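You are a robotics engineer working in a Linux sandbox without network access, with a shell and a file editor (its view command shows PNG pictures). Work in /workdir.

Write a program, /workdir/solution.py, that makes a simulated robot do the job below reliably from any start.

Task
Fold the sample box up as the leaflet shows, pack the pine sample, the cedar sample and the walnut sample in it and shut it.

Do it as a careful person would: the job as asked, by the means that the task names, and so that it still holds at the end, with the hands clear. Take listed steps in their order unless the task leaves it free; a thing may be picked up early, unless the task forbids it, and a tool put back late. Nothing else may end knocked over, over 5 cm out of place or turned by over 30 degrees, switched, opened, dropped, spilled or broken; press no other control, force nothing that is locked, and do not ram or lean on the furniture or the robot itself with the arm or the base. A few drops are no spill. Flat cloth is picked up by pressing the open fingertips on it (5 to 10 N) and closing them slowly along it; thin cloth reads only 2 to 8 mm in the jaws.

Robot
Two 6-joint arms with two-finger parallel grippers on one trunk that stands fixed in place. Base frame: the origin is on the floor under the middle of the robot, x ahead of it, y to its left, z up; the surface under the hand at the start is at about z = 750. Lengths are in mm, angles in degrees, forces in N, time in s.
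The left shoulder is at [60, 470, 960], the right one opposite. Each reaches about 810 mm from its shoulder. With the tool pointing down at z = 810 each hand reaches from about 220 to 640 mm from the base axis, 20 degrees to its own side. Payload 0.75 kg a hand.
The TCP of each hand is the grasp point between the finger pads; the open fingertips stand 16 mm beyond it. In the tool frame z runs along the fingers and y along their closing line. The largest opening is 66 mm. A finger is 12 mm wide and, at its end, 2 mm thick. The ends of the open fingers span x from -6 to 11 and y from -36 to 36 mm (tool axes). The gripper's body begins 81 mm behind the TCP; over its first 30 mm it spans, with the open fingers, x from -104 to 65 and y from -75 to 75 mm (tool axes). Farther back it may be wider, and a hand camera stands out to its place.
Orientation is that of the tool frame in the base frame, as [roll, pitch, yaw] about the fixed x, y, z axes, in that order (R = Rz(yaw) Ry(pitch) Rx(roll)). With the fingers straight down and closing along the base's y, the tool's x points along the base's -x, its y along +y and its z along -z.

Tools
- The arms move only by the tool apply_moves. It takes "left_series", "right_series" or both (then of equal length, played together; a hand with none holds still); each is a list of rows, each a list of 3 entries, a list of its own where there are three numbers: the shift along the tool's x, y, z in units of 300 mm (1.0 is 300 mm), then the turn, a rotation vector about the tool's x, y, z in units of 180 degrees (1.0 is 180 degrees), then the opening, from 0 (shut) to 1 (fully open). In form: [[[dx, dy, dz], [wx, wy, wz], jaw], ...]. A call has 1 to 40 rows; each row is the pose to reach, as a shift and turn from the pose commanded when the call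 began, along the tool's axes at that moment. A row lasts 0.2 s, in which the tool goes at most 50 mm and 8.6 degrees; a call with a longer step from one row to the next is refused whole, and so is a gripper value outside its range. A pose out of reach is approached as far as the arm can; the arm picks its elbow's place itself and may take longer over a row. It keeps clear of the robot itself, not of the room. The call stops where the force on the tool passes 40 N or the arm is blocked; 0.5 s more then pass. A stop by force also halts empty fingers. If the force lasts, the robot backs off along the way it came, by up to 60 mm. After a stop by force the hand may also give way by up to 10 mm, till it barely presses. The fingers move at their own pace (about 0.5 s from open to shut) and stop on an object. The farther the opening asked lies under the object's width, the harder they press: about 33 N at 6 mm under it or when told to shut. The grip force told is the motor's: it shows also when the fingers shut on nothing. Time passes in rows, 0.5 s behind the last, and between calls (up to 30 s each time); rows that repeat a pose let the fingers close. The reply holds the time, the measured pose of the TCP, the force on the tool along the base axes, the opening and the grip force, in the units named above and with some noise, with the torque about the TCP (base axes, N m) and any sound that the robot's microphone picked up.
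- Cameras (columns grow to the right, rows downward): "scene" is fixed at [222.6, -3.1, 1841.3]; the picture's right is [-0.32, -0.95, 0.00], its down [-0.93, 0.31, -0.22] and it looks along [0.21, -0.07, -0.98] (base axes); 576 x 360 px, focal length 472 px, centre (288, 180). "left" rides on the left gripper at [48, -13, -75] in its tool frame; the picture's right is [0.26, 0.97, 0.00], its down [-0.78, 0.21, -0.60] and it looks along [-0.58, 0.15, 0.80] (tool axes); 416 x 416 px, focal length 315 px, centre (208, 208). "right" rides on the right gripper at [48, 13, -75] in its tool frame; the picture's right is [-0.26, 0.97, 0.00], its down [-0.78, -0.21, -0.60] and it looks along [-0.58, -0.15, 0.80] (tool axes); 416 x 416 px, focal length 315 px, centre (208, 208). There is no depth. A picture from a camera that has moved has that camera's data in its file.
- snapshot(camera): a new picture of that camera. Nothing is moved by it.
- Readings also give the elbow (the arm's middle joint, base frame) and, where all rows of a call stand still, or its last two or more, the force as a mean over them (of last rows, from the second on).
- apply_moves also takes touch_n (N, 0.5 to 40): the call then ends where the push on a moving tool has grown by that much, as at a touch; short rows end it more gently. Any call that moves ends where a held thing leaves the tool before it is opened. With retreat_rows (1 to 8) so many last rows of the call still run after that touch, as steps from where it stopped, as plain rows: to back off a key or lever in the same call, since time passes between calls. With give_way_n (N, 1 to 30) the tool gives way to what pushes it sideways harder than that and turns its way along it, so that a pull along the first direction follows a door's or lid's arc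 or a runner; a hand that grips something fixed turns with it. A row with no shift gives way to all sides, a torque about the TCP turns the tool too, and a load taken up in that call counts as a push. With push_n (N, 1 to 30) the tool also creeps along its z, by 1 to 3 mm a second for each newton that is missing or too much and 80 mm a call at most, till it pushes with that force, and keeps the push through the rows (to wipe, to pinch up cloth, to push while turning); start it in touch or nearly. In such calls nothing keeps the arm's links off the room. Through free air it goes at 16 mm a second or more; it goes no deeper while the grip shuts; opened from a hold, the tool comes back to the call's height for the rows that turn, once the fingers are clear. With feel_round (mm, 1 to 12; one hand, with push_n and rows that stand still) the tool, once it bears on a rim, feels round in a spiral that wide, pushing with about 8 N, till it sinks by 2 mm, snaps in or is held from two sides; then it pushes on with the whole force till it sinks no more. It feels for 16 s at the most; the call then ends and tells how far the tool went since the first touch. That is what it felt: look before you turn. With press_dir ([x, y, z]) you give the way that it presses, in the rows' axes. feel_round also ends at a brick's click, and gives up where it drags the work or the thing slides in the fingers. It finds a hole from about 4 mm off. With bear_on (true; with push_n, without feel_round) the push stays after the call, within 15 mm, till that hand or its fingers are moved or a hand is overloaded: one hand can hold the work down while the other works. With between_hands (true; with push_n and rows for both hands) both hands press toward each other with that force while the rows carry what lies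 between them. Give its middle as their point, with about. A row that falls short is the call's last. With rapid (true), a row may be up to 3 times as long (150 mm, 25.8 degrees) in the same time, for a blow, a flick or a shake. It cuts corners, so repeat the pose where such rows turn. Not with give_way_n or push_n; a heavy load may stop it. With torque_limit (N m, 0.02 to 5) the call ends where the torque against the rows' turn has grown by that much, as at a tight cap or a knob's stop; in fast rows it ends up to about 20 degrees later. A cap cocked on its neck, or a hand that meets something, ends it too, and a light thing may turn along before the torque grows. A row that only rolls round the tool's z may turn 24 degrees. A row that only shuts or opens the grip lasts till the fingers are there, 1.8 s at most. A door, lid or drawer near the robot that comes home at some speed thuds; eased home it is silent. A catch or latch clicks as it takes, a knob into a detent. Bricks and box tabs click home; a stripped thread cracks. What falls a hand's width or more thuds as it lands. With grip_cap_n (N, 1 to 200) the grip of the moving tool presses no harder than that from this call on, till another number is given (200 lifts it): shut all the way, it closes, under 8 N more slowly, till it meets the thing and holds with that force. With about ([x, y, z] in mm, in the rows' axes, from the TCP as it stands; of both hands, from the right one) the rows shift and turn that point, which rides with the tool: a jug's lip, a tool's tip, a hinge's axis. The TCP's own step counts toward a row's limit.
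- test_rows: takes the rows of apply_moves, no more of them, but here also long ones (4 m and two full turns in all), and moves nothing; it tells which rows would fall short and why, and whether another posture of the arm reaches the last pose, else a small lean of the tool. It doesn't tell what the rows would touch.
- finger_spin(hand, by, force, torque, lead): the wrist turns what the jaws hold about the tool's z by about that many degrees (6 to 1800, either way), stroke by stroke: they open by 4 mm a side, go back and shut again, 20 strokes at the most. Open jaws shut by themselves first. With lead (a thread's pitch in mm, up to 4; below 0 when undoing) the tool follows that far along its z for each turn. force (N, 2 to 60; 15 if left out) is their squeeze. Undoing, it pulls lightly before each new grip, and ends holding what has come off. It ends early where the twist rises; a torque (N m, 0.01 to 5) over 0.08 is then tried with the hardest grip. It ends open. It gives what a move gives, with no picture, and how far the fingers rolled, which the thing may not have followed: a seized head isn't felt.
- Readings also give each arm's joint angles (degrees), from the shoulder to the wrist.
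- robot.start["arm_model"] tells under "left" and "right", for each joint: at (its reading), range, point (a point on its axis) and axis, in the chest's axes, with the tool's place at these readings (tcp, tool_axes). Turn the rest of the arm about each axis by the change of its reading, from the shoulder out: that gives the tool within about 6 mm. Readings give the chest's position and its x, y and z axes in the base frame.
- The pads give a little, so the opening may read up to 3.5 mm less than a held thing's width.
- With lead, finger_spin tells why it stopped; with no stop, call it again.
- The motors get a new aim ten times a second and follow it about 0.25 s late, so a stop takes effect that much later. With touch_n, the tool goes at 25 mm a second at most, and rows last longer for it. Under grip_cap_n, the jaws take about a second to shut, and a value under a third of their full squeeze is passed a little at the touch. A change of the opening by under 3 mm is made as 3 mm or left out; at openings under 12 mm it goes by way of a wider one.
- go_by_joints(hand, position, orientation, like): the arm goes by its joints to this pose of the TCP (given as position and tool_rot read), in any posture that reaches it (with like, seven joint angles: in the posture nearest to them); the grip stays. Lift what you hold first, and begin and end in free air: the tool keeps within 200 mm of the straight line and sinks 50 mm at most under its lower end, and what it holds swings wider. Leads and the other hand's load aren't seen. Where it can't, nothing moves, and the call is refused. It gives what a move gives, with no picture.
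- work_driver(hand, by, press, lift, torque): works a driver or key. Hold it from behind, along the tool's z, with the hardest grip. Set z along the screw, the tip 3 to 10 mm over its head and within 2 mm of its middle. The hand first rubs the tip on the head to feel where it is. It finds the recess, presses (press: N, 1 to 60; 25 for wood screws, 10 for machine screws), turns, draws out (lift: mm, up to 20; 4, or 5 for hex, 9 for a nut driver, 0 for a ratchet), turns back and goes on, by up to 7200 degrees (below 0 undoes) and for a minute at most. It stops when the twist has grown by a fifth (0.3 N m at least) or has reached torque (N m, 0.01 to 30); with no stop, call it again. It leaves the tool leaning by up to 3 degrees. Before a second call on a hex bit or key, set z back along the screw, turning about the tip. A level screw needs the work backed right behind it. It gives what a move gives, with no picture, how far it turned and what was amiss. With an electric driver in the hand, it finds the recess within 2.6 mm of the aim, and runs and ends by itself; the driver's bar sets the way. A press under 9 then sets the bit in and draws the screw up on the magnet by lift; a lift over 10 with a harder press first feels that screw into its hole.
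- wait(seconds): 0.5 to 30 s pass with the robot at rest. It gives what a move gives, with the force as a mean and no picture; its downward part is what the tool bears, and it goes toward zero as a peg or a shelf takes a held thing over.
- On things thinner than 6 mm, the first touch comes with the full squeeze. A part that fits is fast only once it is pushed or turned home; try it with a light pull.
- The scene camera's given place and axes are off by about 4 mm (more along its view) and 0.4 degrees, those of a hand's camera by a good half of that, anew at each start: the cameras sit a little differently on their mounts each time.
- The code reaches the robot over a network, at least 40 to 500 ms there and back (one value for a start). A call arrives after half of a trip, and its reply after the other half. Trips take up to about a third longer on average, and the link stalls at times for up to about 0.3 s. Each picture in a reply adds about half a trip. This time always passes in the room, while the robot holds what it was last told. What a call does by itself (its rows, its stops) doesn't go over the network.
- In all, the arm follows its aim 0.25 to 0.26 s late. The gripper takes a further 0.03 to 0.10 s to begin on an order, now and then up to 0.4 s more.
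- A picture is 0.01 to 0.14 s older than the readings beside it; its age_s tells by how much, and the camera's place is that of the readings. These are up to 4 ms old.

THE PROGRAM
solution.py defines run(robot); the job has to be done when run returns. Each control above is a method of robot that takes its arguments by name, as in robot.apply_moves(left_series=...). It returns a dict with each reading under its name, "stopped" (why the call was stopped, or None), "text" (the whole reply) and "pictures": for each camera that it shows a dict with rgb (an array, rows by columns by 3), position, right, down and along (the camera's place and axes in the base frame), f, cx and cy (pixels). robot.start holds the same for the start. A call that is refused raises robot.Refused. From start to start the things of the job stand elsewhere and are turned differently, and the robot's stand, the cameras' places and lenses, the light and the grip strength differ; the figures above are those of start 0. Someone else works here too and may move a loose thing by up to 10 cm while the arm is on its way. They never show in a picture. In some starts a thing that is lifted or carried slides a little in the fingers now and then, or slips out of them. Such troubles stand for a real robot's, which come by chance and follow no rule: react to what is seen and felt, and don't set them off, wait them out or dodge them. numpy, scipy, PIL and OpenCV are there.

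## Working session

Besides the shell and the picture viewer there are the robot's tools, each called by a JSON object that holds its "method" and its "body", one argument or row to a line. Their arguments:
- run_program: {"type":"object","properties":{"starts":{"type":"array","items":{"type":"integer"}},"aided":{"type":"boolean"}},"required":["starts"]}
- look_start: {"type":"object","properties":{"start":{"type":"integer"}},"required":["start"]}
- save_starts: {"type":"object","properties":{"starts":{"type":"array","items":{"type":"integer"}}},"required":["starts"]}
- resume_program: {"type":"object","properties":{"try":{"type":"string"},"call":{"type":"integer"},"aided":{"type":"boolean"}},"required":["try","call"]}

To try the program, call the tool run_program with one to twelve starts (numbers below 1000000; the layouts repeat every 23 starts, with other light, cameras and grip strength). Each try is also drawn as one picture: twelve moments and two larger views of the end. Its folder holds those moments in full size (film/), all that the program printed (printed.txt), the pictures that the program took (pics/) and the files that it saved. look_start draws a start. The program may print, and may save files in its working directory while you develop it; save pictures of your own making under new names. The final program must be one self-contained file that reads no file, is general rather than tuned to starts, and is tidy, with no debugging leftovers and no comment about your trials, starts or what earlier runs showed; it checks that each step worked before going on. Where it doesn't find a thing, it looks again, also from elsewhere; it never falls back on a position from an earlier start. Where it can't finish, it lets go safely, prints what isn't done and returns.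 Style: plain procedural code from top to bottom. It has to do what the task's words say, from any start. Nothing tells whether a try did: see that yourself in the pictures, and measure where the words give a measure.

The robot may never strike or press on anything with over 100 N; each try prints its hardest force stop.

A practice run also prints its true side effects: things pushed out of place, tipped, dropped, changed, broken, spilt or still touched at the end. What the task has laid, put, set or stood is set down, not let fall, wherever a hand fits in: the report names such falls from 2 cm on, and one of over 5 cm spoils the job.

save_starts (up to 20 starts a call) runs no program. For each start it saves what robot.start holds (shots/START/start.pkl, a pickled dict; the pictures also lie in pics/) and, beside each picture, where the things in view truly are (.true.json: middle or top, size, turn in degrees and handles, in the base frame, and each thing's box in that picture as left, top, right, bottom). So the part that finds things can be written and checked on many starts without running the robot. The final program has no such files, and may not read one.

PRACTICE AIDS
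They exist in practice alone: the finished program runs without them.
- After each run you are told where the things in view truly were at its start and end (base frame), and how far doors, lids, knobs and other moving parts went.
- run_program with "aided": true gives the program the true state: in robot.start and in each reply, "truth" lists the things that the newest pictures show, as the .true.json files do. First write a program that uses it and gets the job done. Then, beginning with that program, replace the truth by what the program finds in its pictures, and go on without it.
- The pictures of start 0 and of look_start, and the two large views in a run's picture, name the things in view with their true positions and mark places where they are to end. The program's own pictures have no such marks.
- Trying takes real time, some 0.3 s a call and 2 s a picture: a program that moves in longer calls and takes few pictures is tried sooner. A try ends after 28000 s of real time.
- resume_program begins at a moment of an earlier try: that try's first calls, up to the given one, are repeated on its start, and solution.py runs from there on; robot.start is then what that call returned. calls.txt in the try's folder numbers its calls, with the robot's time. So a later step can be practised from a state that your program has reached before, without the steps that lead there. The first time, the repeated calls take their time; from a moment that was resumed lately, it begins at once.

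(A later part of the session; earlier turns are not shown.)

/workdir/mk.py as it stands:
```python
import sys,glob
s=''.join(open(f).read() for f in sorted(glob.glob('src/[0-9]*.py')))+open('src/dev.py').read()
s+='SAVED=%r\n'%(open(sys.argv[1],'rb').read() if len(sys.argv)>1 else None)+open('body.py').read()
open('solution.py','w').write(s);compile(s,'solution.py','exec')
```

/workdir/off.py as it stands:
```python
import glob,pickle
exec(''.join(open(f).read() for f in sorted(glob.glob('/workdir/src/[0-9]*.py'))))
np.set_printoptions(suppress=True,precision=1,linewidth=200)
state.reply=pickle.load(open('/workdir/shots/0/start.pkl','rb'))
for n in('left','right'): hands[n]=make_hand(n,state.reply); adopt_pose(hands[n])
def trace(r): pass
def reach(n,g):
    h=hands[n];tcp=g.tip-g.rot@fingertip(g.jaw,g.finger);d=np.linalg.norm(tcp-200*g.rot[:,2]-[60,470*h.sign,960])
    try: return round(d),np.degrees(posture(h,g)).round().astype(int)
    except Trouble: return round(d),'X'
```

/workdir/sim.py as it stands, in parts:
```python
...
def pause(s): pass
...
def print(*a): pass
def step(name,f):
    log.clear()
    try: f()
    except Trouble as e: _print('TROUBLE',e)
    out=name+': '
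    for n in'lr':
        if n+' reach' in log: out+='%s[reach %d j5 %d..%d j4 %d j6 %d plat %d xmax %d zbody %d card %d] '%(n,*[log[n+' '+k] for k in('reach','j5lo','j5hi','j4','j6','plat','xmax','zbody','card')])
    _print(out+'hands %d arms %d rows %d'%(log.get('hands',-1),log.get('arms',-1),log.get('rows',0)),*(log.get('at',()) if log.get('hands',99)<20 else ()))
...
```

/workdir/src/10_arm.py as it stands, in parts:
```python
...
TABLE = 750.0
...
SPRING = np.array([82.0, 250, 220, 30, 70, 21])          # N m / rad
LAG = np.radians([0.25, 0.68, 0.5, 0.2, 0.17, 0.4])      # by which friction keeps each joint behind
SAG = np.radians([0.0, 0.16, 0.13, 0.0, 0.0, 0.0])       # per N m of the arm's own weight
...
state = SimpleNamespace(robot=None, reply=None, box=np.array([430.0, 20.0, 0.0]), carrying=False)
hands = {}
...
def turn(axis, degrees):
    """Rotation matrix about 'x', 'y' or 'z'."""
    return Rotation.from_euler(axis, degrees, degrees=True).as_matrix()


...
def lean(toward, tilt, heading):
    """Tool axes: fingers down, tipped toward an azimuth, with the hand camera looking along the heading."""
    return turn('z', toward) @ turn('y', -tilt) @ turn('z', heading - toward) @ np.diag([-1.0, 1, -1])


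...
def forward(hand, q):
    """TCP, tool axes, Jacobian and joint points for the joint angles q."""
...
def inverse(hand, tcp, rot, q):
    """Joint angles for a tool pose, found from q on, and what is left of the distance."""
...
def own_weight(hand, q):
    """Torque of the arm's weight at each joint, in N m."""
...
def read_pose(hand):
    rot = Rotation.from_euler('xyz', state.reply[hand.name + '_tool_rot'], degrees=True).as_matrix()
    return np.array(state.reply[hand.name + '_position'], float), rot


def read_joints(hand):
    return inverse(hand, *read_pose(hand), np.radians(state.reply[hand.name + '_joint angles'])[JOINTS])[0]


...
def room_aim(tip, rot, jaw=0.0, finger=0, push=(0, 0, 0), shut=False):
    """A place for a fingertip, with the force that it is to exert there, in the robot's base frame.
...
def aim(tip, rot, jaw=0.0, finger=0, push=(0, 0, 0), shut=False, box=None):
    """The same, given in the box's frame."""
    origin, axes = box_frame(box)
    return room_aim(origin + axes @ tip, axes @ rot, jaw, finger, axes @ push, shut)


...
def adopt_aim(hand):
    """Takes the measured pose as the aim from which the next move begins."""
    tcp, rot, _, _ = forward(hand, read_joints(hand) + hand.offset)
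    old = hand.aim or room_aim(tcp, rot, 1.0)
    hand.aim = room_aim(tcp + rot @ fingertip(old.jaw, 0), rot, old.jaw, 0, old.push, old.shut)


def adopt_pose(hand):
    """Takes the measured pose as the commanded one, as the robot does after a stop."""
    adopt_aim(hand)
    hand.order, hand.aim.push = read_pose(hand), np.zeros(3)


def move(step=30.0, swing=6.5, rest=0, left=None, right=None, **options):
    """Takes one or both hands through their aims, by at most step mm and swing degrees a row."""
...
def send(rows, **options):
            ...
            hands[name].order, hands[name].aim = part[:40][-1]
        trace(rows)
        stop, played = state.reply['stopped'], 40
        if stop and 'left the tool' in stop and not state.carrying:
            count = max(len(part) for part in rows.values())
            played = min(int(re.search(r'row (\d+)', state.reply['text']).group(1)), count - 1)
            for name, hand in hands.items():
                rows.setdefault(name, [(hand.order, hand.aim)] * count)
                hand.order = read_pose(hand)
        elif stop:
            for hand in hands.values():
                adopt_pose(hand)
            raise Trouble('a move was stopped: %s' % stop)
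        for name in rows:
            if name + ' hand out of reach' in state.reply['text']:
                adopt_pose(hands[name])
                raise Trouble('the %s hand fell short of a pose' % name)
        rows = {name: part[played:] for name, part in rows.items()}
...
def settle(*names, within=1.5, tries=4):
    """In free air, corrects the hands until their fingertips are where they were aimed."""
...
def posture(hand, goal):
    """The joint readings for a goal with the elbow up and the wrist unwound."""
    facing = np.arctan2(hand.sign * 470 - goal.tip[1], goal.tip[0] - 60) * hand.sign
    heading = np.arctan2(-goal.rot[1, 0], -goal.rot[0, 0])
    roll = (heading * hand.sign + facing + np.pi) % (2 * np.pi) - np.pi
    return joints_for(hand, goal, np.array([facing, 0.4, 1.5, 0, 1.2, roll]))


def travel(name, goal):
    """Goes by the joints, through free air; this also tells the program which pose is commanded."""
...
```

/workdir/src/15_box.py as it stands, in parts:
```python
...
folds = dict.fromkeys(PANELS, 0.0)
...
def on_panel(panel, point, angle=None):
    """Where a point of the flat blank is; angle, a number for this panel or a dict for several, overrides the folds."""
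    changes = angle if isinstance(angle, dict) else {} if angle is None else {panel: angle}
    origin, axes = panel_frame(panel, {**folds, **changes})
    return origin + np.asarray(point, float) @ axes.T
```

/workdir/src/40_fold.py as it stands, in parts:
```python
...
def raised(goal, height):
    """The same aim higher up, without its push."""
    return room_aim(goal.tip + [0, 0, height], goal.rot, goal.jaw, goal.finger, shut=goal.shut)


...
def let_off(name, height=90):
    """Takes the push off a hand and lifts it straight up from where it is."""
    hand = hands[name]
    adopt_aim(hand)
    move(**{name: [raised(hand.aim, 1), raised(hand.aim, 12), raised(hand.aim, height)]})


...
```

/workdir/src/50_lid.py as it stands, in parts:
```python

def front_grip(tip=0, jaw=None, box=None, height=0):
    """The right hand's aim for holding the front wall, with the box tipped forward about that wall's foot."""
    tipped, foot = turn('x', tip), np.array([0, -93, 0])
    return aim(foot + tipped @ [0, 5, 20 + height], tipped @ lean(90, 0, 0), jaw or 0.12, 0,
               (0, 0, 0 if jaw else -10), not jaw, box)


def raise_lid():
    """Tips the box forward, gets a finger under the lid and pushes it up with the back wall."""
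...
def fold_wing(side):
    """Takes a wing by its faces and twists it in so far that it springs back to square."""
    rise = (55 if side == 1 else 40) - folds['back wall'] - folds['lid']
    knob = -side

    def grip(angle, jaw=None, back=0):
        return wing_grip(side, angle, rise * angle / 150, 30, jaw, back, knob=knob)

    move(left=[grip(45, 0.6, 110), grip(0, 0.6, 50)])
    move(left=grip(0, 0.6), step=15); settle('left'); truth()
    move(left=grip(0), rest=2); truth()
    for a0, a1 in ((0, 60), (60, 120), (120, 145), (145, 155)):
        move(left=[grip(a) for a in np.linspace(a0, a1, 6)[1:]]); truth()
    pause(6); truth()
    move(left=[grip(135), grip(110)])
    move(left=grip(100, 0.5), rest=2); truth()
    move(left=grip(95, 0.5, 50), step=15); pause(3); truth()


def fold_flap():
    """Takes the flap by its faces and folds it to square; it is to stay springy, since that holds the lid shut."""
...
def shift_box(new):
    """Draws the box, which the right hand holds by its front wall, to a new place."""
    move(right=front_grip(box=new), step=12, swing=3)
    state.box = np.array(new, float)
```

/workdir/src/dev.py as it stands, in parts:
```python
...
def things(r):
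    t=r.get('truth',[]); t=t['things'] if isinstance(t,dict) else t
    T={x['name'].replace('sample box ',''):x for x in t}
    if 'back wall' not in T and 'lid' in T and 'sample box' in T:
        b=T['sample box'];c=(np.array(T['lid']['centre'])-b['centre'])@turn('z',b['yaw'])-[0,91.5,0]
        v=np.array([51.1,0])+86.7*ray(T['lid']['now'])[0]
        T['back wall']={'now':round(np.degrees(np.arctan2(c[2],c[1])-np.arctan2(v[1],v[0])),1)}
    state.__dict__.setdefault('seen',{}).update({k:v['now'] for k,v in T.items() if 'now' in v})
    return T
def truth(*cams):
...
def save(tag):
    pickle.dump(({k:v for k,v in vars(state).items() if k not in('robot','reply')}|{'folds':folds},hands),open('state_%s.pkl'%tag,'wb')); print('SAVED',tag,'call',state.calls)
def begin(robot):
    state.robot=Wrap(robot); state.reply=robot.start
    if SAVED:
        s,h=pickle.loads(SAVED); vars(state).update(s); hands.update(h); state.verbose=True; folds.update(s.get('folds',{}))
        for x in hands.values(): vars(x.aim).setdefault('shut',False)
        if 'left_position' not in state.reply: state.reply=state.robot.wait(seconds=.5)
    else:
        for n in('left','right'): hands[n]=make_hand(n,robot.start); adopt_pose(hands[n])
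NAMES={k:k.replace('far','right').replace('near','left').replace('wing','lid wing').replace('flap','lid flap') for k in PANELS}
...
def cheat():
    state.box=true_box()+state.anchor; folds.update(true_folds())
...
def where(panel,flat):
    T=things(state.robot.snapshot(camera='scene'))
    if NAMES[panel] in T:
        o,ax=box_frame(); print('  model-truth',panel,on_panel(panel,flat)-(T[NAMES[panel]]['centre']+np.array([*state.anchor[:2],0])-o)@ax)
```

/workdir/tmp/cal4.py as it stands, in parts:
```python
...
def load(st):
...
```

```bash
cd /workdir && cat > tmp/t7.py <<'E'
import pickle,numpy as np
np.set_printoptions(suppress=True,precision=2,linewidth=200)
for st in(0,5):
  L=pickle.load(open('runs/055_start%d/log.pkl'%st,'rb'))
  for n in('right','left'):
    R=[r for r in L if r[0]==n]
    qm,qc,qt,dr,w=[np.array([r[i] for r in R]) for i in range(1,6)];J=np.array([r[6] for r in R])
    e=np.einsum('nij,nj->ni',J[:,:3],qm-qt)
    print(st,n,'xyz mean',e.mean(0),'sd',e.std(0))
    for j in range(6):
        y=np.degrees(qm-qc)[:,j];m=abs(dr[:,j])>.99
        A=np.c_[-dr[:,j],w[:,j],np.ones(len(y))][m] if j in(1,2,4) else np.c_[-dr[:,j],np.ones(len(y))][m]
        c=np.linalg.lstsq(A,y[m],rcond=None)[0];print('  j',j,c,'res',(y[m]-A@c).std().round(2),'w',w[:,j].min().round(1),w[:,j].max().round(1))
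    if st==0 and n=='right':
        for i in list(range(13))+list(range(39,52)): print(np.degrees(qm-qc)[i,:3],dr[i,:3],np.degrees(qt[i]-qt[i-1])[:3],e[i].round(1))
E
python3 tmp/t7.py
```

```text
0 right xyz mean [-0.51 -0.45 -0.04] sd [1.05 0.94 1.74]
  j 0 [0.25 0.04] res 0.12 w 0.0 0.0
  j 1 [0.84 0.12 0.15] res 0.21 w 4.1 9.5
  j 2 [ 0.62  0.54 -1.15] res 0.3 w 2.8 3.9
  j 3 [ 0.14 -0.13] res 0.19 w -0.3 0.0
  j 4 [ 0.24  0.43 -0.13] res 0.26 w -0.1 0.2
  j 5 [ 0.28 -0.06] res 0.23 w -0.0 0.0
[-0.24 -0.09  2.41] [ 1.  1. -1.] [ 19.39  21.82 -48.09] [-2.1 -0.7  1.3]
[-0.22  0.53  1.39] [ 0.93  1.   -1.  ] [-0.   -0.38 -0.44] [-0.2 -0.9  0.4]
[-0.21  0.69  0.42] [ 0.87  1.   -0.76] [0.   0.37 0.45] [1.2 0.7 3.2]
[-0.19  2.16  1.44] [ 0.81 -1.   -1.  ] [ 0.   -1.42 -2.13] [-1.  -0.2 -2.6]
[-0.16  0.84  0.87] [ 0.73  0.52 -0.81] [-0.    0.25  0.48] [1.3 2.6 2.8]
[-0.26  0.11  1.95] [ 1.  1. -1.] [  1.21   5.66 -10.94] [-0.5 -0.6  2.3]
[0.31 2.28 0.33] [-0.91 -1.    1.  ] [-0.3  -1.61  3.14] [-0.7 -0.2 -2.9]
[0.07 0.18 1.79] [-1.  1. -1.] [-1.17  3.99 -7.79] [ 1.4 -1.4  2.6]
[-0.29  0.67  0.74] [1.   0.58 1.  ] [ 0.39 -0.72  5.25] [ 0.  -0.7  0.7]
[-0.36  2.49 -0.11] [ 1. -1.  1.] [ 0.67 -2.02  6.03] [ 0.  -1.  -2.7]
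[ 0.09  2.48 -0.28] [-1. -1.  1.] [-2.21 -2.79  3.81] [ 0.9 -1.6 -1.9]
[-0.26  2.26  0.26] [ 1.   -1.    0.87] [ 0.47 -0.24 -0.27] [-0.3 -0.5 -2.2]
[-0.17  2.08  0.5 ] [ 1.   -1.    0.87] [-0. -0.  0.] [-1.3 -0.3 -1.6]
[0.1  1.78 1.07] [-1. -1. -1.] [-38.68 -20.71  30.88] [ 0.4 -1.8 -0.3]
[-0.14  2.01  0.79] [-0.02 -1.   -1.  ] [-0.   -0.56 -0.31] [ 0.1 -2.2 -1.3]
[-0.23  0.3   0.31] [0.94 1.   1.  ] [0.   0.56 0.31] [-0.5 -0.7 -0.4]
[-0.28  2.    0.85] [ 0.91 -1.   -1.  ] [-0.   -2.25 -1.46] [ 0.2 -0.6 -0.9]
[-0.26  0.2   0.36] [1.   0.89 1.  ] [0.   0.43 0.33] [-0.7 -0.3  1.1]
[-0.01  0.32  1.17] [ 1.  1. -1.] [ 2.42  0.58 -1.01] [-1.7  1.5  0.3]
[0.2  0.43 0.79] [-1.    1.   -0.64] [-0.6  -0.16  0.28] [ 0.4 -0.4  0.5]
[0.37 0.15 1.53] [-1.  1. -1.] [-0.32  2.6  -4.56] [-2.3  0.1  0.2]
[ 0.27  0.48 -0.19] [-1.  1.  1.] [0.1  0.87 2.7 ] [-0.2 -0.9  0.3]
[0.27 1.82 0.16] [-1. -1.  1.] [-2.74 -4.73  5.32] [-0.8  0.1 -0.9]
[0.3  0.29 1.13] [-1.  1. -1.] [-0.28  2.13 -1.46] [-1.2  0.   0.6]
[-0.09 -0.12  1.94] [ 1.  1. -1.] [ 1.67  0.87 -3.45] [-2.7  0.2  0.3]
[-0.05 -0.01  1.76] [ 1.  1. -1.] [ 0.  0. -0.] [-2.   0.6  0.2]
0 left xyz mean [-0.46  0.6  -0.43] sd [0.91 0.97 1.25]
  j 0 [ 0.2 -0. ] res 0.13 w 0.0 0.0
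  j 1 [ 0.7   0.16 -0.04] res 0.22 w 1.5 8.5
  j 2 [ 0.5   0.18 -0.05] res 0.24 w 2.6 3.8
  j 3 [ 0.34 -0.16] res 0.92 w -0.3 0.3
  j 4 [ 0.14  0.44 -0.02] res 0.22 w -0.3 0.3
  j 5 [0.45 0.05] res 0.87 w -0.0 0.0
5 right xyz mean [-0.4  -0.34 -0.66] sd [1.09 0.87 1.7 ]
  j 0 [0.29 0.04] res 0.1 w 0.0 0.0
  j 1 [0.83 0.14 0.2 ] res 0.2 w 4.0 9.5
  j 2 [ 0.65  0.26 -0.33] res 0.27 w 2.8 3.9
  j 3 [ 0.19 -0.17] res 0.22 w -0.3 0.0
  j 4 [ 0.2   0.66 -0.06] res 0.21 w -0.1 0.2
  j 5 [ 0.35 -0.03] res 0.23 w -0.0 0.0
5 left xyz mean [-0.49  0.46 -0.46] sd [0.93 0.89 1.54]
  j 0 [ 0.21 -0.01] res 0.18 w 0.0 0.0
  j 1 [0.71 0.15 0.01] res 0.22 w 1.5 8.5
  j 2 [ 0.48  0.23 -0.23] res 0.22 w 2.6 3.8
  j 3 [ 0.45 -0.01] res 0.92 w -0.3 0.3
  j 4 [0.15 0.15 0.01] res 0.23 w -0.3 0.3
  j 5 [ 0.42 -0.03] res 0.86 w -0.0 0.0
```

```bash
cd /workdir && cat > /tmp/a.py <<'E'
exec(open('off.py').read())
for f in ('runs/045_start0/state_rolled.pkl','runs/045_start0/state_locked.pkl','runs/047_start0/state_locked.pkl','runs/048_start0/state_lid.pkl'):
    s,H=pickle.load(open(f,'rb'))
    h=H['right'];q=posture(h,h.aim);qc=inverse(h,*h.order,q)[0]
    print(f,np.degrees(h.bias),h.drag,h.order[0],forward(h,q)[0],np.degrees(qc-q),h.aim.push)
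E
python3 /tmp/a.py; grep -n "" runs/047_start0/calls.txt | sed -n 205,232p | cut -c1-150 | tr '\n' ';'; grep -h "^#\|stop" runs/045_start0/printed.txt | tail -22 | cut -c1-220
```

```text
runs/045_start0/state_rolled.pkl [-0.   0.  -0.  -0.2 -0.1  0.2] [ 1.  1. -1. -1.  1.  1.] [424.   -1.8 793.5] [422.3  -3.8 789.4] [ 0.2 -0.1 -0.6 -0.7  0.1  0.6] [ 0.  0. -5.]
runs/045_start0/state_locked.pkl [-0.   0.  -0.  -0.2 -0.1  0.2] [ 1.  -1.   1.   0.5 -1.  -1. ] [424.2  -2.3 804.6] [422.3  -7.5 787.3] [ 0.2 -1.8  0.2 -0.1 -0.3 -0.2] [ 0.  0. -3.]
runs/047_start0/state_locked.pkl [-0.   0.  -0.  -0.2 -0.1  0.2] [-0.9  0.6 -1.   1.   1.  -0.2] [428.8  -2.9 800. ] [422.3  -7.  783.3] [-0.3 -1.1 -1.   0.   0.1  0.1] [0. 0. 0.]
runs/048_start0/state_lid.pkl [-0.   0.  -0.  -0.2 -0.1  0.2] [ 1.  1. -1. -1.  1.  1.] [421.   -0.6 797.7] [418.9  -4.4 789.3] [ 0.2 -0.4 -0.8 -0.4  0.   0.6] [ 0.  0. -3.]
205:205 309.6 s snapshot;206:206 311.3 s apply_moves;207:207 312.0 s apply_moves;208:208 312.1 s snapshot;209:209 313.3 s apply_moves;210:210 313.4 s snapshot;211:211 314.5 s apply_moves;212:212 314.6 s snapshot;213:213 314.6 s snapshot;214:214 315.6 s apply_moves;215:215 317.2 s wait;216:216 317.3 s snapshot;217:217 318.3 s apply_moves;218:218 318.4 s snapshot;219:219 319.4 s apply_moves;220:220 319.4 s snapshot;221:221 320.5 s apply_moves;222:222 320.6 s snapshot;223:223 322.2 s apply_moves;224:224 322.3 s snapshot;225:225 324.9 s wait;226:226 324.9 s snapshot;227:227 327.1 s apply_moves;228:228 329.7 s wait;229:229 329.8 s snapshot;#190 r 296 tip [  3.  -79.6  71. ] e [ 3.  -5.6 -1. ] r0.5 F [-11 -13   3] w65.4/0
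#192 r 298 tip [  4.7 -67.3  57.3] e [ 4.7 -4.3  3.3] r0.7 F [ -9 -11   8] w65.8/0
#194 r 300 tip [  4.4 -71.2  25.2] e [ 4.4 -1.2  3.2] r0.7 F [ -8 -10   7] w24.2/3
#198 l 302 tip [-4.4 68.1 80.4] e [-0.6 -0.7  0.7] r0.3 F [ 0  0 -5] w0.0/26
#199 l 305 tip [-69.9 -85.5  66. ] e [-1.9  0.5  0. ] r0.4 F [-3  9  2] w0.0/26
#200 l 306 tip [-68.4 -87.7  66.8] e [-0.4 -1.7  0.8] r0.4 F [-1  5  3] w0.0/26
#201 l 307 tip [-68.8 -86.3  64.9] e [-0.8 -0.3 -1.1] r0.3 F [ 0 -3  2] w0.0/26
#202 l 308 tip [-68.8 -85.3  56.5] e [-0.8  0.7  0.5] r0.7 F [-2  0  9] w0.0/25
#204 l 310 tip [-69.  -84.9  56.1] e [-0.1  0.5 -0.4] r1.3 F [ 4 -7 11] w0.0/26
#206 r 311 tip [  2.3 -80.9  18.9] e [ 2.3 -0.9  0.9] r0.5 F [-11 -16   0] w14.2/3 stopped in row 4 (right hand): the held thing left the tool; the commanded pose is now the measured one
#207 r 312 tip [  2.3 -79.9  21.5] e [2.3 0.1 3.5] r0.5 F [-13 -17  -2] w14.4/4
#207 l 312 tip [-70.2 -83.5  56.2] e [-1.4  1.8 -0.3] r1.9 F [0 1 5] w0.0/26
#209 r 313 tip [  2.4 -82.9  21.1] e [2.4 1.1 3.1] r0.9 F [17 19 -5] w8.6/13
#211 l 314 tip [-70.6 -82.   55.3] e [-0.8  0.8 -0.5] r2.9 F [ 2 -3 13] w0.0/26
#213 l 316 tip [-67.6 -85.1  78. ] e [ 2.9 -3.1  9.6] r1.3 F [ 0  0 -6] w0.0/26
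#214 l 317 tip [-70.7 -34.   78.1] e [ 1.3 -4.   8.1] r1.6 F [ 1 -9 -4] w0.0/26
#215 r 319 tip [  4.4 -54.1  37.7] e [ 4.4  5.9 19.7] r2.2 F [-13 -16   2] w49.6/0
```

```bash
cd /workdir
python3 - <<'E'
s=open('src/10_arm.py').read()
s=s.replace('''def adopt_pose(hand):
    """Takes the measured pose as the commanded one, as the robot does after a stop."""
    adopt_aim(hand)
    hand.order, hand.aim.push = read_pose(hand), np.zeros(3)
''','''def holding_order(hand):
    """The commanded pose after a stop: the one that just bears the arm's weight where it is."""
    q = read_joints(hand)
    return forward(hand, q - SAG * own_weight(hand, q))[:2]


def adopt_pose(hand):
    adopt_aim(hand)
    hand.order, hand.aim.push = holding_order(hand), np.zeros(3)
''')
s=s.replace("                hand.order = read_pose(hand)\n","                hand.order = holding_order(hand)\n")
s=s.replace("LAG = np.radians([0.25, 0.68, 0.5, 0.2, 0.17, 0.4])","LAG = np.radians([0.24, 0.72, 0.52, 0.2, 0.17, 0.35])")
open('src/10_arm.py','w').write(s)
s=open('src/dev.py').read()
i=s.index("    if 'back wall' not in T and"); j=s.index("    state.__dict__.setdefault('seen'")
s=s[:i]+'''    if 'sample box' in T and not('back wall' in T and 'lid' in T):
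        b=T['sample box'];S=state.__dict__.setdefault('seen',{});ob=[]
        for k,p in(('lid',(0,229.3,1.5)),('flap',(0,336.5,1.5)),('far wing',(101.7,233,1.5)),('near wing',(-101.7,233,1.5))):
            if NAMES[k] in T: ob.append((k,p,(np.array(T[NAMES[k]]['centre'])-b['centre'])@turn('z',b['yaw'])+[0,0,1.5],T[NAMES[k]]))
        def ms(x):
            a={'back wall':x[0],'lid':x[1]};r=[(x[0]-S.get('back wall',0))*.01,(x[1]-S.get('lid',0))*.01]
            for k,p,c,t in ob:
                r+=list((on_panel(k,p,{**a,k:t['now']})-c)[1:])
                if 'wing' in k: r+=[30*((np.degrees(np.arctan2(*(np.array(t['axis'])@turn('z',b['yaw']))[:0:-1]))-x[0]-x[1]+90)%180-90)]
            for i,k in enumerate(a):
                if k in T: r.append(50*(x[i]-T[k]['now']))
            return r
        if ob:
            x=least_squares(ms,[S.get('back wall',0),S.get('lid',0)]).x
            T.setdefault('back wall',{'now':round(x[0],1)});T.setdefault('lid',{'now':round(x[1],1)})
'''+s[j:]
s+='''def resync(*ns):
    for n in ns: adopt_aim(hands[n]); travel(n,raised(hands[n].aim,1))
def true_samples():
    T={}
    for c in('scene','right'): T.update(things(state.robot.snapshot(camera=c)))
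    return {k.split()[0]:np.array([*v['centre'][:2],v['yaw']])+state.anchor*[1,1,0] for k,v in T.items() if k.endswith(' sample')}
'''
open('src/dev.py','w').write(s)
s=open('src/50_lid.py').read()
s=s.replace("(55 if side == 1 else 40)","(58 if side == 1 else 50)")
open('src/50_lid.py','w').write(s)
E
cat > body.py <<'E'
def run(robot):
    begin(robot); cheat(); state.box[1]+=1
    move(left=aim((-72,-30,72),lean(-5,42,-90))); resync('left','right'); truth(); state.verbose=False
    move(right=front_grip(jaw=.3)); settle('right'); move(right=front_grip(),rest=2); truth()
    raise_lid(); shift_box((412,62,10)); save('lid')
    cheat(); print(state.box,folds['back wall'],folds['lid']); where('far wing',(101.7,233,1.5)); fold_wing(1)
    cheat(); fold_wing(-1)
    cheat(); fold_flap()
    save('flap')
E
python3 mk.py runs/047_start0/state_locked.pkl
```

```text
(no output)
```

{"method": "resume_program", "body": {
  "try": "047_start0",
  "call": 229,
  "aided": true
}}

```text
start 0: the program ran to its end; ended at 452 s after 90 calls; force stops 0; side effects: sample box front is still touched; sample box inner is still touched; picture: runs/056_start0/film.png
truly, at the start (base frame, mm): sample box middle [456.0, 33.0, 751.0], turned -10.0 degrees; pine sample middle [325.0, -287.0, 763.0], turned -91.0 degrees; sample box inside top [456.0, 35.0, 753.0], turned -10.0 degrees; cedar sample middle [509.0, -255.0, 763.0], turned -90.0 degrees; walnut sample middle [571.0, -342.0, 763.0], turned -80.0 degrees; sample box left side middle [346.0, 53.0, 751.0], turned to 0.0 degrees (shut 90.0, open 0.0); sample box left back ear middle [367.0, 168.0, 751.0], turned to 0.0 degrees (shut 90.0, open 0.0); sample box left front ear middle [325.0, -62.0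, 751.0], turned to -0.0 degrees (shut 90.0, open 0.0); sample box inner wall middle [425.0, -139.0, 751.0], turned to 0.0 degrees (shut 90.0, open 0.0); sample box wall top middle [430.0, -111.0, 751.0], turned to -0.0 degrees (shut 90.0, open 0.0); sample box back wall middle [477.0, 149.0, 751.0], turned to -0.0 degrees (shut 90.0, open 0.0); sample box front wall middle [435.0, -82.0, 751.0], turned to -0.0 degrees (shut 90.0, open 0.0); sample box right front ear middle [545.0, -103.0, 751.0], turned to -0.0 degrees (shut 90.0, open 0.0); sample box right side middle [566.0, 13.0, 751.0], turned to 0.0 degrees (shut 90.0, open 0.0); sample box left lid wing middle [398.0, 280.0, 751.0], turned to 0.0 degrees (shut 90.0, open 0.0); sample box right back ear middle [587.0, 128.0, 751.0], turned to 0.0 degrees (shut 90.0, open 0.0)
truly, at the end (base frame, mm): sample box middle [404.0, 57.0, 751.0], turned 10.0 degrees; pine sample middle [325.0, -287.0, 763.0], turned -91.0 degrees; sample box inside top [403.0, 59.0, 753.0], turned 10.0 degrees; cedar sample middle [509.0, -255.0, 763.0], turned -90.0 degrees; walnut sample middle [571.0, -342.0, 763.0], turned -80.0 degrees; sample box inner wall middle [419.0, -26.0, 777.0], turned to 91.1 degrees (shut 90.0, open 0.0); sample box front wall middle [420.0, -33.0, 777.0], turned to 89.6 degrees (shut 90.0, open 0.0); sample box wall top middle [419.0, -30.0, 803.0], turned to 89.4 degrees (shut 90.0, open 0.0); sample box left front ear middle [362.0, -40.0, 777.0], turned to 89.6 degrees (shut 90.0, open 0.0); sample box right side middle [489.0, 73.0, 777.0], turned to 89.2 degrees (shut 90.0, open 0.0); sample box left side middle [318.0, 42.0, 777.0], turned to 89.2 degrees (shut 90.0, open 0.0); sample box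 lid flap middle [350.0, 357.0, 847.0], turned to 58.4 degrees (shut 90.0, open 0.0); sample box right back ear middle [445.0, 156.0, 777.0], turned to 87.4 degrees (shut 90.0, open 0.0); sample box left back ear middle [331.0, 134.0, 777.0], turned to 90.4 degrees (shut 90.0, open 0.0); sample box back wall middle [383.0, 173.0, 755.0], turned to 8.1 degrees (shut 90.0, open 0.0); sample box right lid wing middle [447.0, 286.0, 812.0], turned to 89.5 degrees (shut 90.0, open 0.0)
truly, parts that move: sample box left side turns from 90 (shut) to 0 (open) degrees: 0 at the start, 0 to 89.3 on the way, 89.2 at the end; sample box left back ear turns from 90 (shut) to 0 (open) degrees: 0 at the start, 0 to 90.6 on the way, 90.4 at the end; sample box left front ear turns from 90 (shut) to 0 (open) degrees: -0 at the start, -0 to 90 on the way, 89.6 at the end; sample box inner wall turns from 90 (shut) to 0 (open) degrees: 0 at the start, 0 to 91.1 on the way, 91.1 at the end; sample box wall top turns from 90 (shut) to 0 (open) degrees: -0 at the start, -0 to 89.8 on the way, 89.4 at the end; sample box back wall turns from 90 (shut) to 0 (open) degrees: -0 at the start, -0 to 90.5 on the way, 8.1 at the end; sample box front wall turns from 90 (shut) to 0 (open) degrees: -0 at the start, -0 to 90.4 on the way, 89.6 at the end; sample box right front ear turns from 90 (shut) to 0 (open) degrees: -0 at the start, -0 to -0 on the way, -0 at the end
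#232 l 331 tip [-70.9 -34.2  81.9] e [ 1.1 -4.2  9.9] r1.4 F [ 3 -9 -4] w0.0/26
#233 l 332 tip [-70.7 -34.4  83.9] e [ 0.2 -0.2  0.9] r0.4 F [ 0  2 -5] w0.0/26
#234 r 333 tip [  8.4 -86.9  23.5] e [1.8 0.8 2.8] r0.6 F [11 12 -4] w16.2/0
  T 412 89 751 0.0 0 iw=89 rs=89 wt=90
  T 412 91 751 0.0 0 iw=91
  T 411 89 763 0.0 7 bw=5
  T 411 88 763 0.0 7 bw=9 l=2
  T 412 88 752 0.0 0 bw=14 l=13 lf=2
  T 412 88 752 0.0 0 bw=-90 l=38
  T 412 89 751 0.0 0 bw=41 l=17
SAVED lid call 253
[400.6  70.6  10.9] 40.9 17.3
  model-truth far wing [-4.2  2.6  0.8]
  T 400 63 751 10.0 0 
  T 400 63 752 10.0 0 
  T 401 63 752 9.0 0 rlw=58
  T 401 63 752 10.0 0 rlw=119
  T 400 63 752 10.0 1 bw=39 lf=-21 rlw=143
  T 400 62 752 10.0 1 l=15 lf=-37 rlw=151
  T 400 62 753 10.0 1 
  T 405 56 751 11.0 0 lf=1 rlw=90
  T 405 56 751 11.0 0 
  T 406 56 751 10.0 0 
  T 406 56 753 10.0 1 
  T 406 56 752 10.0 0 bw=36 llw=56
  T 405 56 752 11.0 0 bw=34 llw=115
  T 404 56 752 11.0 0 lf=-20 llw=139
  T 403 56 751 12.0 0 bw=32 l=13 lf=-28 llw=144
  T 403 56 751 12.0 0 
  T 403 57 751 11.0 0 bw=34 lf=1 llw=86
  T 403 57 751 10.0 0 
  T 403 57 751 10.0 0 
  T 403 57 751 10.0 0 
  T 403 58 751 10.0 0 bw=1 l=15 lf=105
  T 404 57 751 10.0 0 bw=8 lf=58
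  T 404 57 751 10.0 0 
SAVED flap call 319
```

```bash
cd /workdir
python3 - <<'E'
s=open('src/50_lid.py').read()
s=s.replace("def front_grip(tip=0, jaw=None, box=None, height=0):","def front_grip(tip=0, jaw=None, box=None, height=0, press=10):").replace("0 if jaw else -10)","0 if jaw else -press)")
s=s.replace("    move(right=front_grip(box=new), step=12, swing=3)\n","    move(right=[front_grip(press=1), front_grip(box=new, press=1)], step=12, swing=3)\n    move(right=front_grip(box=new))\n")
open('src/50_lid.py','w').write(s)
open('src/60_pack.py','w').write('''

def pack(place, slot):
    """Takes a sample, given by its middle and direction, across its width and sets it down in the box."""
    heading = place[2] % 180
    rot = lean(heading, 25, heading)

    def over(z, jaw=None):
        return room_aim([*place[:2], TABLE + z], rot, jaw or 0.56, shut=not jaw)

    def inside(y, z, jaw=None, push=0):
        return aim((slot, y, z), lean(90, 25, 90), jaw or 0.56, push=(0, 0, -push), shut=not jaw)

    move(right=over(95, 0.85))
    move(right=over(36, 0.85), step=20); settle('right')
    move(right=over(13, 0.85), step=10)
    move(right=over(13), rest=2)
    state.carrying = True
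    move(right=[over(20), over(52)], step=12)
    move(right=[inside(-170, 80), inside(2, 80), inside(2, 48)], step=20); settle('right')
    move(right=[inside(2, 22), inside(2, 16, push=3)], step=8, rest=1)
    state.carrying = False
    move(right=inside(2, 16, 0.64), rest=2)
    move(right=[inside(2, 35, 0.64), inside(-10, 100, 0.64)], step=15); truth()


def shut_lid():
    """Brings the lid over with one hand, while the other first backs the box and then tucks the flap in."""
    def behind(wall, lid, out, tilt, jaw, push=0):
        place = on_panel('lid', (0, 142.6 + out, -1), {'back wall': wall, 'lid': lid})
        return aim(place, lean(-90, tilt, 0), jaw, -1, (0, -push, 0))

    def stop(y=-94, z=26):
        return aim((0, y, z), lean(90, 50, 90), 0.8)

    def tuck(lid, flap, out=24, gap=0):
        place = on_panel('flap', (0, 316 + out, -gap), {'back wall': 90, 'lid': lid, 'flap': flap})
        return aim(place + [0, -3, 0], lean(90, 50, 90), 0.8)

    wall, lid = folds['back wall'], folds['lid']
    move(right=[stop(-125, 90), stop(-110), stop()], step=20)
    start = on_panel('lid', (0, 300, -22))
    move(left=[aim(start + [0, 70, 110], lean(-90, 45, 0), 0, -1), aim(start + [0, 60, 0], lean(-90, 55, 0), 0, -1)])
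    move(left=[behind(a, lid, 157, 55, 0) for a in np.linspace(wall, 90, 9)]); truth()
    move(left=[behind(90, b, np.interp(b, [lid, 60], [157, 62]), np.interp(b, [lid, 60], [55, 48]),
                      np.interp(b, [lid, 60], [0, 1])) for b in np.linspace(lid, 45, 6)]); truth()
    move(left=[behind(90, b, np.interp(b, [lid, 60], [157, 62]), 48, 1) for b in np.linspace(45, 62, 6)], step=8); truth()
    save('half')
    move(right=[stop(-125), stop(-128, 120), tuck(62, 60, gap=10)], step=20); truth()
    move(right=[tuck(62, c) for c in (60, 75, 90, 105)], step=6); truth()
    move(right=[tuck(b, 108) for b in (66, 70, 74, 78)], left=[behind(90, b, 60, t, 1) for b, t in ((66, 45), (70, 42), (74, 39), (78, 36))], step=6); truth()
    move(right=[tuck(b, 108, r) for b, r in ((80, 20), (82, 15))], left=[behind(90, b, 60, t, 1) for b, t in ((80, 35), (83, 33))], step=6); truth()
    move(right=[stop(-110, 65), stop(-110, 90)], step=10); truth()
    move(left=[behind(90, b, 60, t, 1) for b, t in ((88, 29), (92, 26))], step=6); truth()
    move(right=[stop(-65, 80), aim((0, -65, 58), lean(90, 50, 90), 0.8, push=(0, 0, -10))], step=10); truth()
    let_off('right'); let_off('left'); pause(10); truth()
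''')
E
cat > body.py <<'E'
def run(robot):
    begin(robot); cheat(); state.verbose=False
    shift_box((400,48,0)); truth()
    move(right=front_grip(jaw=.4),rest=2); move(right=[front_grip(jaw=.4,height=60),aim((0,-170,110),lean(90,25,60),.85)])
    cheat(); print(state.box); S=true_samples(); print(S)
    for k,slot in(('pine',47),('cedar',-47),('walnut',0)): pack(S[k],slot)
    cheat(); print(true_samples()); save('packed'); state.verbose=True
    shut_lid()
E
cat > tmp/t4.py <<'E'
exec(open('sim.py').read())
state.box=np.array((400,48,0),float)
for k in folds: folds[k]=90 if 'side' in k or 'ear' in k or 'wing' in k or k in('front wall','wall top','inner wall') else 0
folds.update({'back wall':8,'lid':17,'flap':58})
place('right',aim((0,-170,110),lean(90,25,60),.85)); place('left',aim((0,310,200),lean(-90,5,0)))
for p,slot in(((325,-287,-91),47),((509,-255,-90),-47),((571,-342,-80),0)): step('pack',lambda:pack(np.array(p,float),slot))
step('shut',shut_lid)
print=_print; print(lean(-90,45,0)[:,1])
E
python3 tmp/t4.py; python3 mk.py runs/056_start0/state_flap.pkl
```

```text
pack: r[reach 583 j5 28..63 j4 55 j6 119 plat 68 xmax 460 zbody 60 card 11] hands 206 arms 297 rows 58
pack: r[reach 560 j5 37..59 j4 33 j6 96 plat 97 xmax 531 zbody 60 card 11] hands 206 arms 297 rows 61
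pack: r[reach 553 j5 42..74 j4 31 j6 108 plat 112 xmax 593 zbody 60 card 11] hands 206 arms 296 rows 70
shut: l[reach 448 j5 35..74 j4 78 j6 58 plat 157 xmax 442 zbody 48 card 37] r[reach 520 j5 36..47 j4 86 j6 129 plat 144 xmax 422 zbody 30 card 67] hands 94 arms 198 rows 111
[ 0.   0.7 -0.7]
```

{"method": "resume_program", "body": {
  "try": "056_start0",
  "call": 319,
  "aided": true
}}

```text
start 0: the program crashed; ended at 544 s after 66 calls; force stops 1, the hardest at 40 N; side effects: sample box lid is still touched; sample box flap is still touched; walnut sample was dropped, not set down; walnut sample was let fall 8 cm into its place; picture: runs/057_start0/film.png
truly, at the start (base frame, mm): sample box middle [456.0, 33.0, 751.0], turned -10.0 degrees; pine sample middle [325.0, -287.0, 763.0], turned -91.0 degrees; sample box inside top [456.0, 35.0, 753.0], turned -10.0 degrees; cedar sample middle [509.0, -255.0, 763.0], turned -90.0 degrees; walnut sample middle [571.0, -342.0, 763.0], turned -80.0 degrees; sample box left side middle [346.0, 53.0, 751.0], turned to 0.0 degrees (shut 90.0, open 0.0); sample box left back ear middle [367.0, 168.0, 751.0], turned to 0.0 degrees (shut 90.0, open 0.0); sample box left front ear middle [325.0, -62.0, 751.0], turned to -0.0 degrees (shut 90.0, open 0.0); sample box inner wall middle [425.0, -139.0, 751.0], turned to 0.0 degrees (shut 90.0, open 0.0); sample box wall top middle [430.0, -111.0, 751.0], turned to -0.0 degrees (shut 90.0, open 0.0); sample box back wall middle [477.0, 149.0, 751.0], turned to -0.0 degrees (shut 90.0, open 0.0); sample box front wall middle [435.0, -82.0, 751.0], turned to -0.0 degrees (shut 90.0, open 0.0); sample box right front ear middle [545.0, -103.0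, 751.0], turned to -0.0 degrees (shut 90.0, open 0.0); sample box right side middle [566.0, 13.0, 751.0], turned to 0.0 degrees (shut 90.0, open 0.0); sample box left lid wing middle [398.0, 280.0, 751.0], turned to 0.0 degrees (shut 90.0, open 0.0); sample box right back ear middle [587.0, 128.0, 751.0], turned to 0.0 degrees (shut 90.0, open 0.0)
truly, at the end (base frame, mm): sample box middle [399.0, 42.0, 751.0], turned -3.0 degrees; pine sample middle [445.0, 43.0, 766.0], turned -97.0 degrees; cedar sample middle [333.0, 49.0, 766.0], turned -93.0 degrees; walnut sample middle [404.0, 35.0, 772.0], turned -104.0 degrees; sample box lid flap middle [395.0, -42.0, 839.0], turned to 72.8 degrees (shut 90.0, open 0.0); sample box lid middle [400.0, 52.0, 829.0], turned to 73.0 degrees (shut 90.0, open 0.0); sample box wall top middle [395.0, -47.0, 803.0], turned to 87.9 degrees (shut 90.0, open 0.0); sample box inner wall middle [395.0, -43.0, 778.0], turned to 91.3 degrees (shut 90.0, open 0.0); sample box front wall middle [395.0, -50.0, 777.0], turned to 89.4 degrees (shut 90.0, open 0.0); sample box left lid wing middle [316.0, 47.0, 812.0], turned to 87.4 degrees (shut 90.0, open 0.0); sample box left front ear middle [338.0, -44.0, 777.0], turned to 89.6 degrees (shut 90.0, open 0.0); sample box right side middle [486.0, 38.0, 777.0], turned to 89.1 degrees (shut 90.0, open 0.0); sample box left side middle [312.0, 46.0, 777.0], turned to 89.1 degrees (shut 90.0, open 0.0); leaflet middle [758.0, -10.0, 883.0], turned -83.0 degrees
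truly, parts that move: sample box left side turns from 90 (shut) to 0 (open) degrees: 0 at the start, 0 to 89.3 on the way, 89.1 at the end; sample box left back ear turns from 90 (shut) to 0 (open) degrees: 0 at the start, 0 to 91.6 on the way, 90.9 at the end; sample box left front ear turns from 90 (shut) to 0 (open) degrees: -0 at the start, -0 to 90 on the way, 89.6 at the end; sample box inner wall turns from 90 (shut) to 0 (open) degrees: 0 at the start, 0 to 91.3 on the way, 91.3 at the end; sample box wall top turns from 90 (shut) to 0 (open) degrees: -0 at the start, -0 to 89.8 on the way, 87.9 at the end; sample box back wall turns from 90 (shut) to 0 (open) degrees: -0 at the start, -0 to 90.5 on the way, 76 at the end; sample box front wall turns from 90 (shut) to 0 (open) degrees: -0 at the start, -0 to 90.4 on the way, 89.4 at the end; sample box right front ear turns from 90 (shut) to 0 (open) degrees: -0 at the start, -0 to -0 on the way, -0 at the end
1.6, -336.4,  -80. ])}
  T 403 40 751 -1.0 0 wt=88
  T 392 38 751 -3.0 0 
  T 393 39 751 -3.0 0 
{'cedar': array([351.6,  48.6, -91. ]), 'walnut': array([393.6,  35.6, -91. ]), 'pine': array([433.6,  46.6, -95. ])}
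SAVED packed call 372
#373 r 524 tip [  0.8 -95.9  24.6] e [ 0.8 -1.9 -1.4] r0.3 F [-6 -6  4] w51.7/0
#374 l 528 tip [ -1.2 357.2  41.8] e [-1.2 -0.4 -0.6] r0.3 F [-5 -1  3] w0.0/22
#375 l 532 tip [ -0.5  56.  203.6] e [-0.5  0.3 -1.8] r0.4 F [-8  5  1] w0.0/23
  T 393 42 751 -3.0 0 bw=76 l=32
#377 l 534 tip [ -0.7  27.8 121.7] e [-0.7  0.4  1.5] r0.5 F [0 1 6] w43.7/0
  T 393 42 751 -3.0 0 bw=90 l=48 rbe=90
#379 l 536 tip [  0.8  29.6 111.1] e [ 0.8 -8.3 27.2] r3.2 F [-10   7  30] w63.4/0
  T 394 42 751 -3.0 0 l=71
SAVED half call 380
#381 r 539 tip [  0.1 -91.5 129.8] e [ 0.1 -0.4 -1.2] r0.3 F [-8 -6  1] w51.7/0
  T 395 41 751 -3.0 0 
#383 r 541 tip [  0.6 -71.9 110.4] e [ 0.6 -0.4 -0.5] r0.5 F [-5 -7  1] w51.7/0
  T 395 41 751 -3.0 0 
#385 l 544 tip [  5.4  20.5 104. ] e [  5.4 -12.9  36.5] r4.1 F [1 0 3] w65.8/0 stopped in row 8 (right hand): the force on the tool passed its limit at 40 N (the readings are from after the stop); the commanded pose is now the measured one
#385 r 544 tip [  5.2 -69.9 108. ] e [ 5.2 10.2 43.4] r4.6 F [0 0 2] w54.1/1 stopped in row 8 (right hand): the force on the tool passed its limit at 40 N (the readings are from after the stop); the commanded pose is now the measured one
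Traceback (most recent call last):
  File "solution.py", line 969, in run
    shut_lid()
    ~~~~~~~~^^
  File "solution.py", line 872, in shut_lid
    move(right=[tuck(b, 108) for b in (66, 70, 74, 78)], left=[behind(90, b, 60, t, 1) for b, t in ((66, 45), (70, 42), (74, 39), (78, 36))], step=6); truth()
    ~~~~^^^^^^^^^^^^^^^^^^^^^^^^^^^^^^^^^^^^^^^^^^^^^^^^^^^^^^^^^^^^^^^^^^^^^^^^^^^^^^^^^^^^^^^^^^^^^^^^^^^^^^^^^^^^^^^^^^^^^^^^^^^^^^^^^^^^^^^^^^^^^
  File "solution.py", line 206, in move
    send(rows, **options)
    ~~~~^^^^^^^^^^^^^^^^^
  File "solution.py", line 234, in send
    raise Trouble('a move was stopped: %s' % stop)
<run_path>.Trouble: a move was stopped: stopped in row 8 (right hand): the force on the tool passed its limit at 40 N (the readings are from after the stop); the commanded pose is now the measured one
```

```bash
cd /workdir && head -8 runs/057_start0/printed.txt | cut -c1-250; sed -n '320,372p' runs/057_start0/calls.txt | awk '{printf "%s %s %s; ",$1,$2,substr($4,1,4)}'
```

```text
  T 398 42 751 -1.0 0 
[398.6  47.6   0.9]
{'pine': array([ 325.6, -281.4,  -91. ]), 'cedar': array([ 509.6, -249.4,  -90. ]), 'walnut': array([ 571.6, -336.4,  -80. ])}
  T 403 40 751 -1.0 0 wt=88
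  T 392 38 751 -3.0 0 
  T 393 39 751 -3.0 0 
{'cedar': array([351.6,  48.6, -91. ]), 'walnut': array([393.6,  35.6, -91. ]), 'pine': array([433.6,  46.6, -95. ])}
SAVED packed call 372
320 452.5 snap; 321 452.6 snap; 322 454.4 appl; 323 455.4 appl; 324 455.4 snap; 325 457.1 appl; 326 460.1 appl; 327 460.1 snap; 328 460.2 snap; 329 460.3 snap; 330 460.4 snap; 331 462.2 appl; 332 463.4 appl; 333 464.2 appl; 334 465.3 appl; 335 466.5 appl; 336 467.9 appl; 337 472.9 appl; 338 474.7 appl; 339 475.8 appl; 340 477.8 appl; 341 477.9 snap; 342 480.5 appl; 343 481.7 appl; 344 482.4 appl; 345 483.2 appl; 346 484.2 appl; 347 485.4 appl; 348 487.1 appl; 349 488.4 appl; 350 493.4 appl; 351 494.2 appl; 352 495.0 appl; 353 495.7 appl; 354 497.5 appl; 355 498.7 appl; 356 500.6 appl; 357 500.7 snap; 358 504.3 appl; 359 505.5 appl; 360 506.3 appl; 361 507.4 appl; 362 509.1 appl; 363 510.5 appl; 364 516.2 appl; 365 518.0 appl; 366 519.1 appl; 367 521.1 appl; 368 521.2 snap; 369 521.3 snap; 370 521.4 snap; 371 521.5 snap; 372 521.6 snap; 
```

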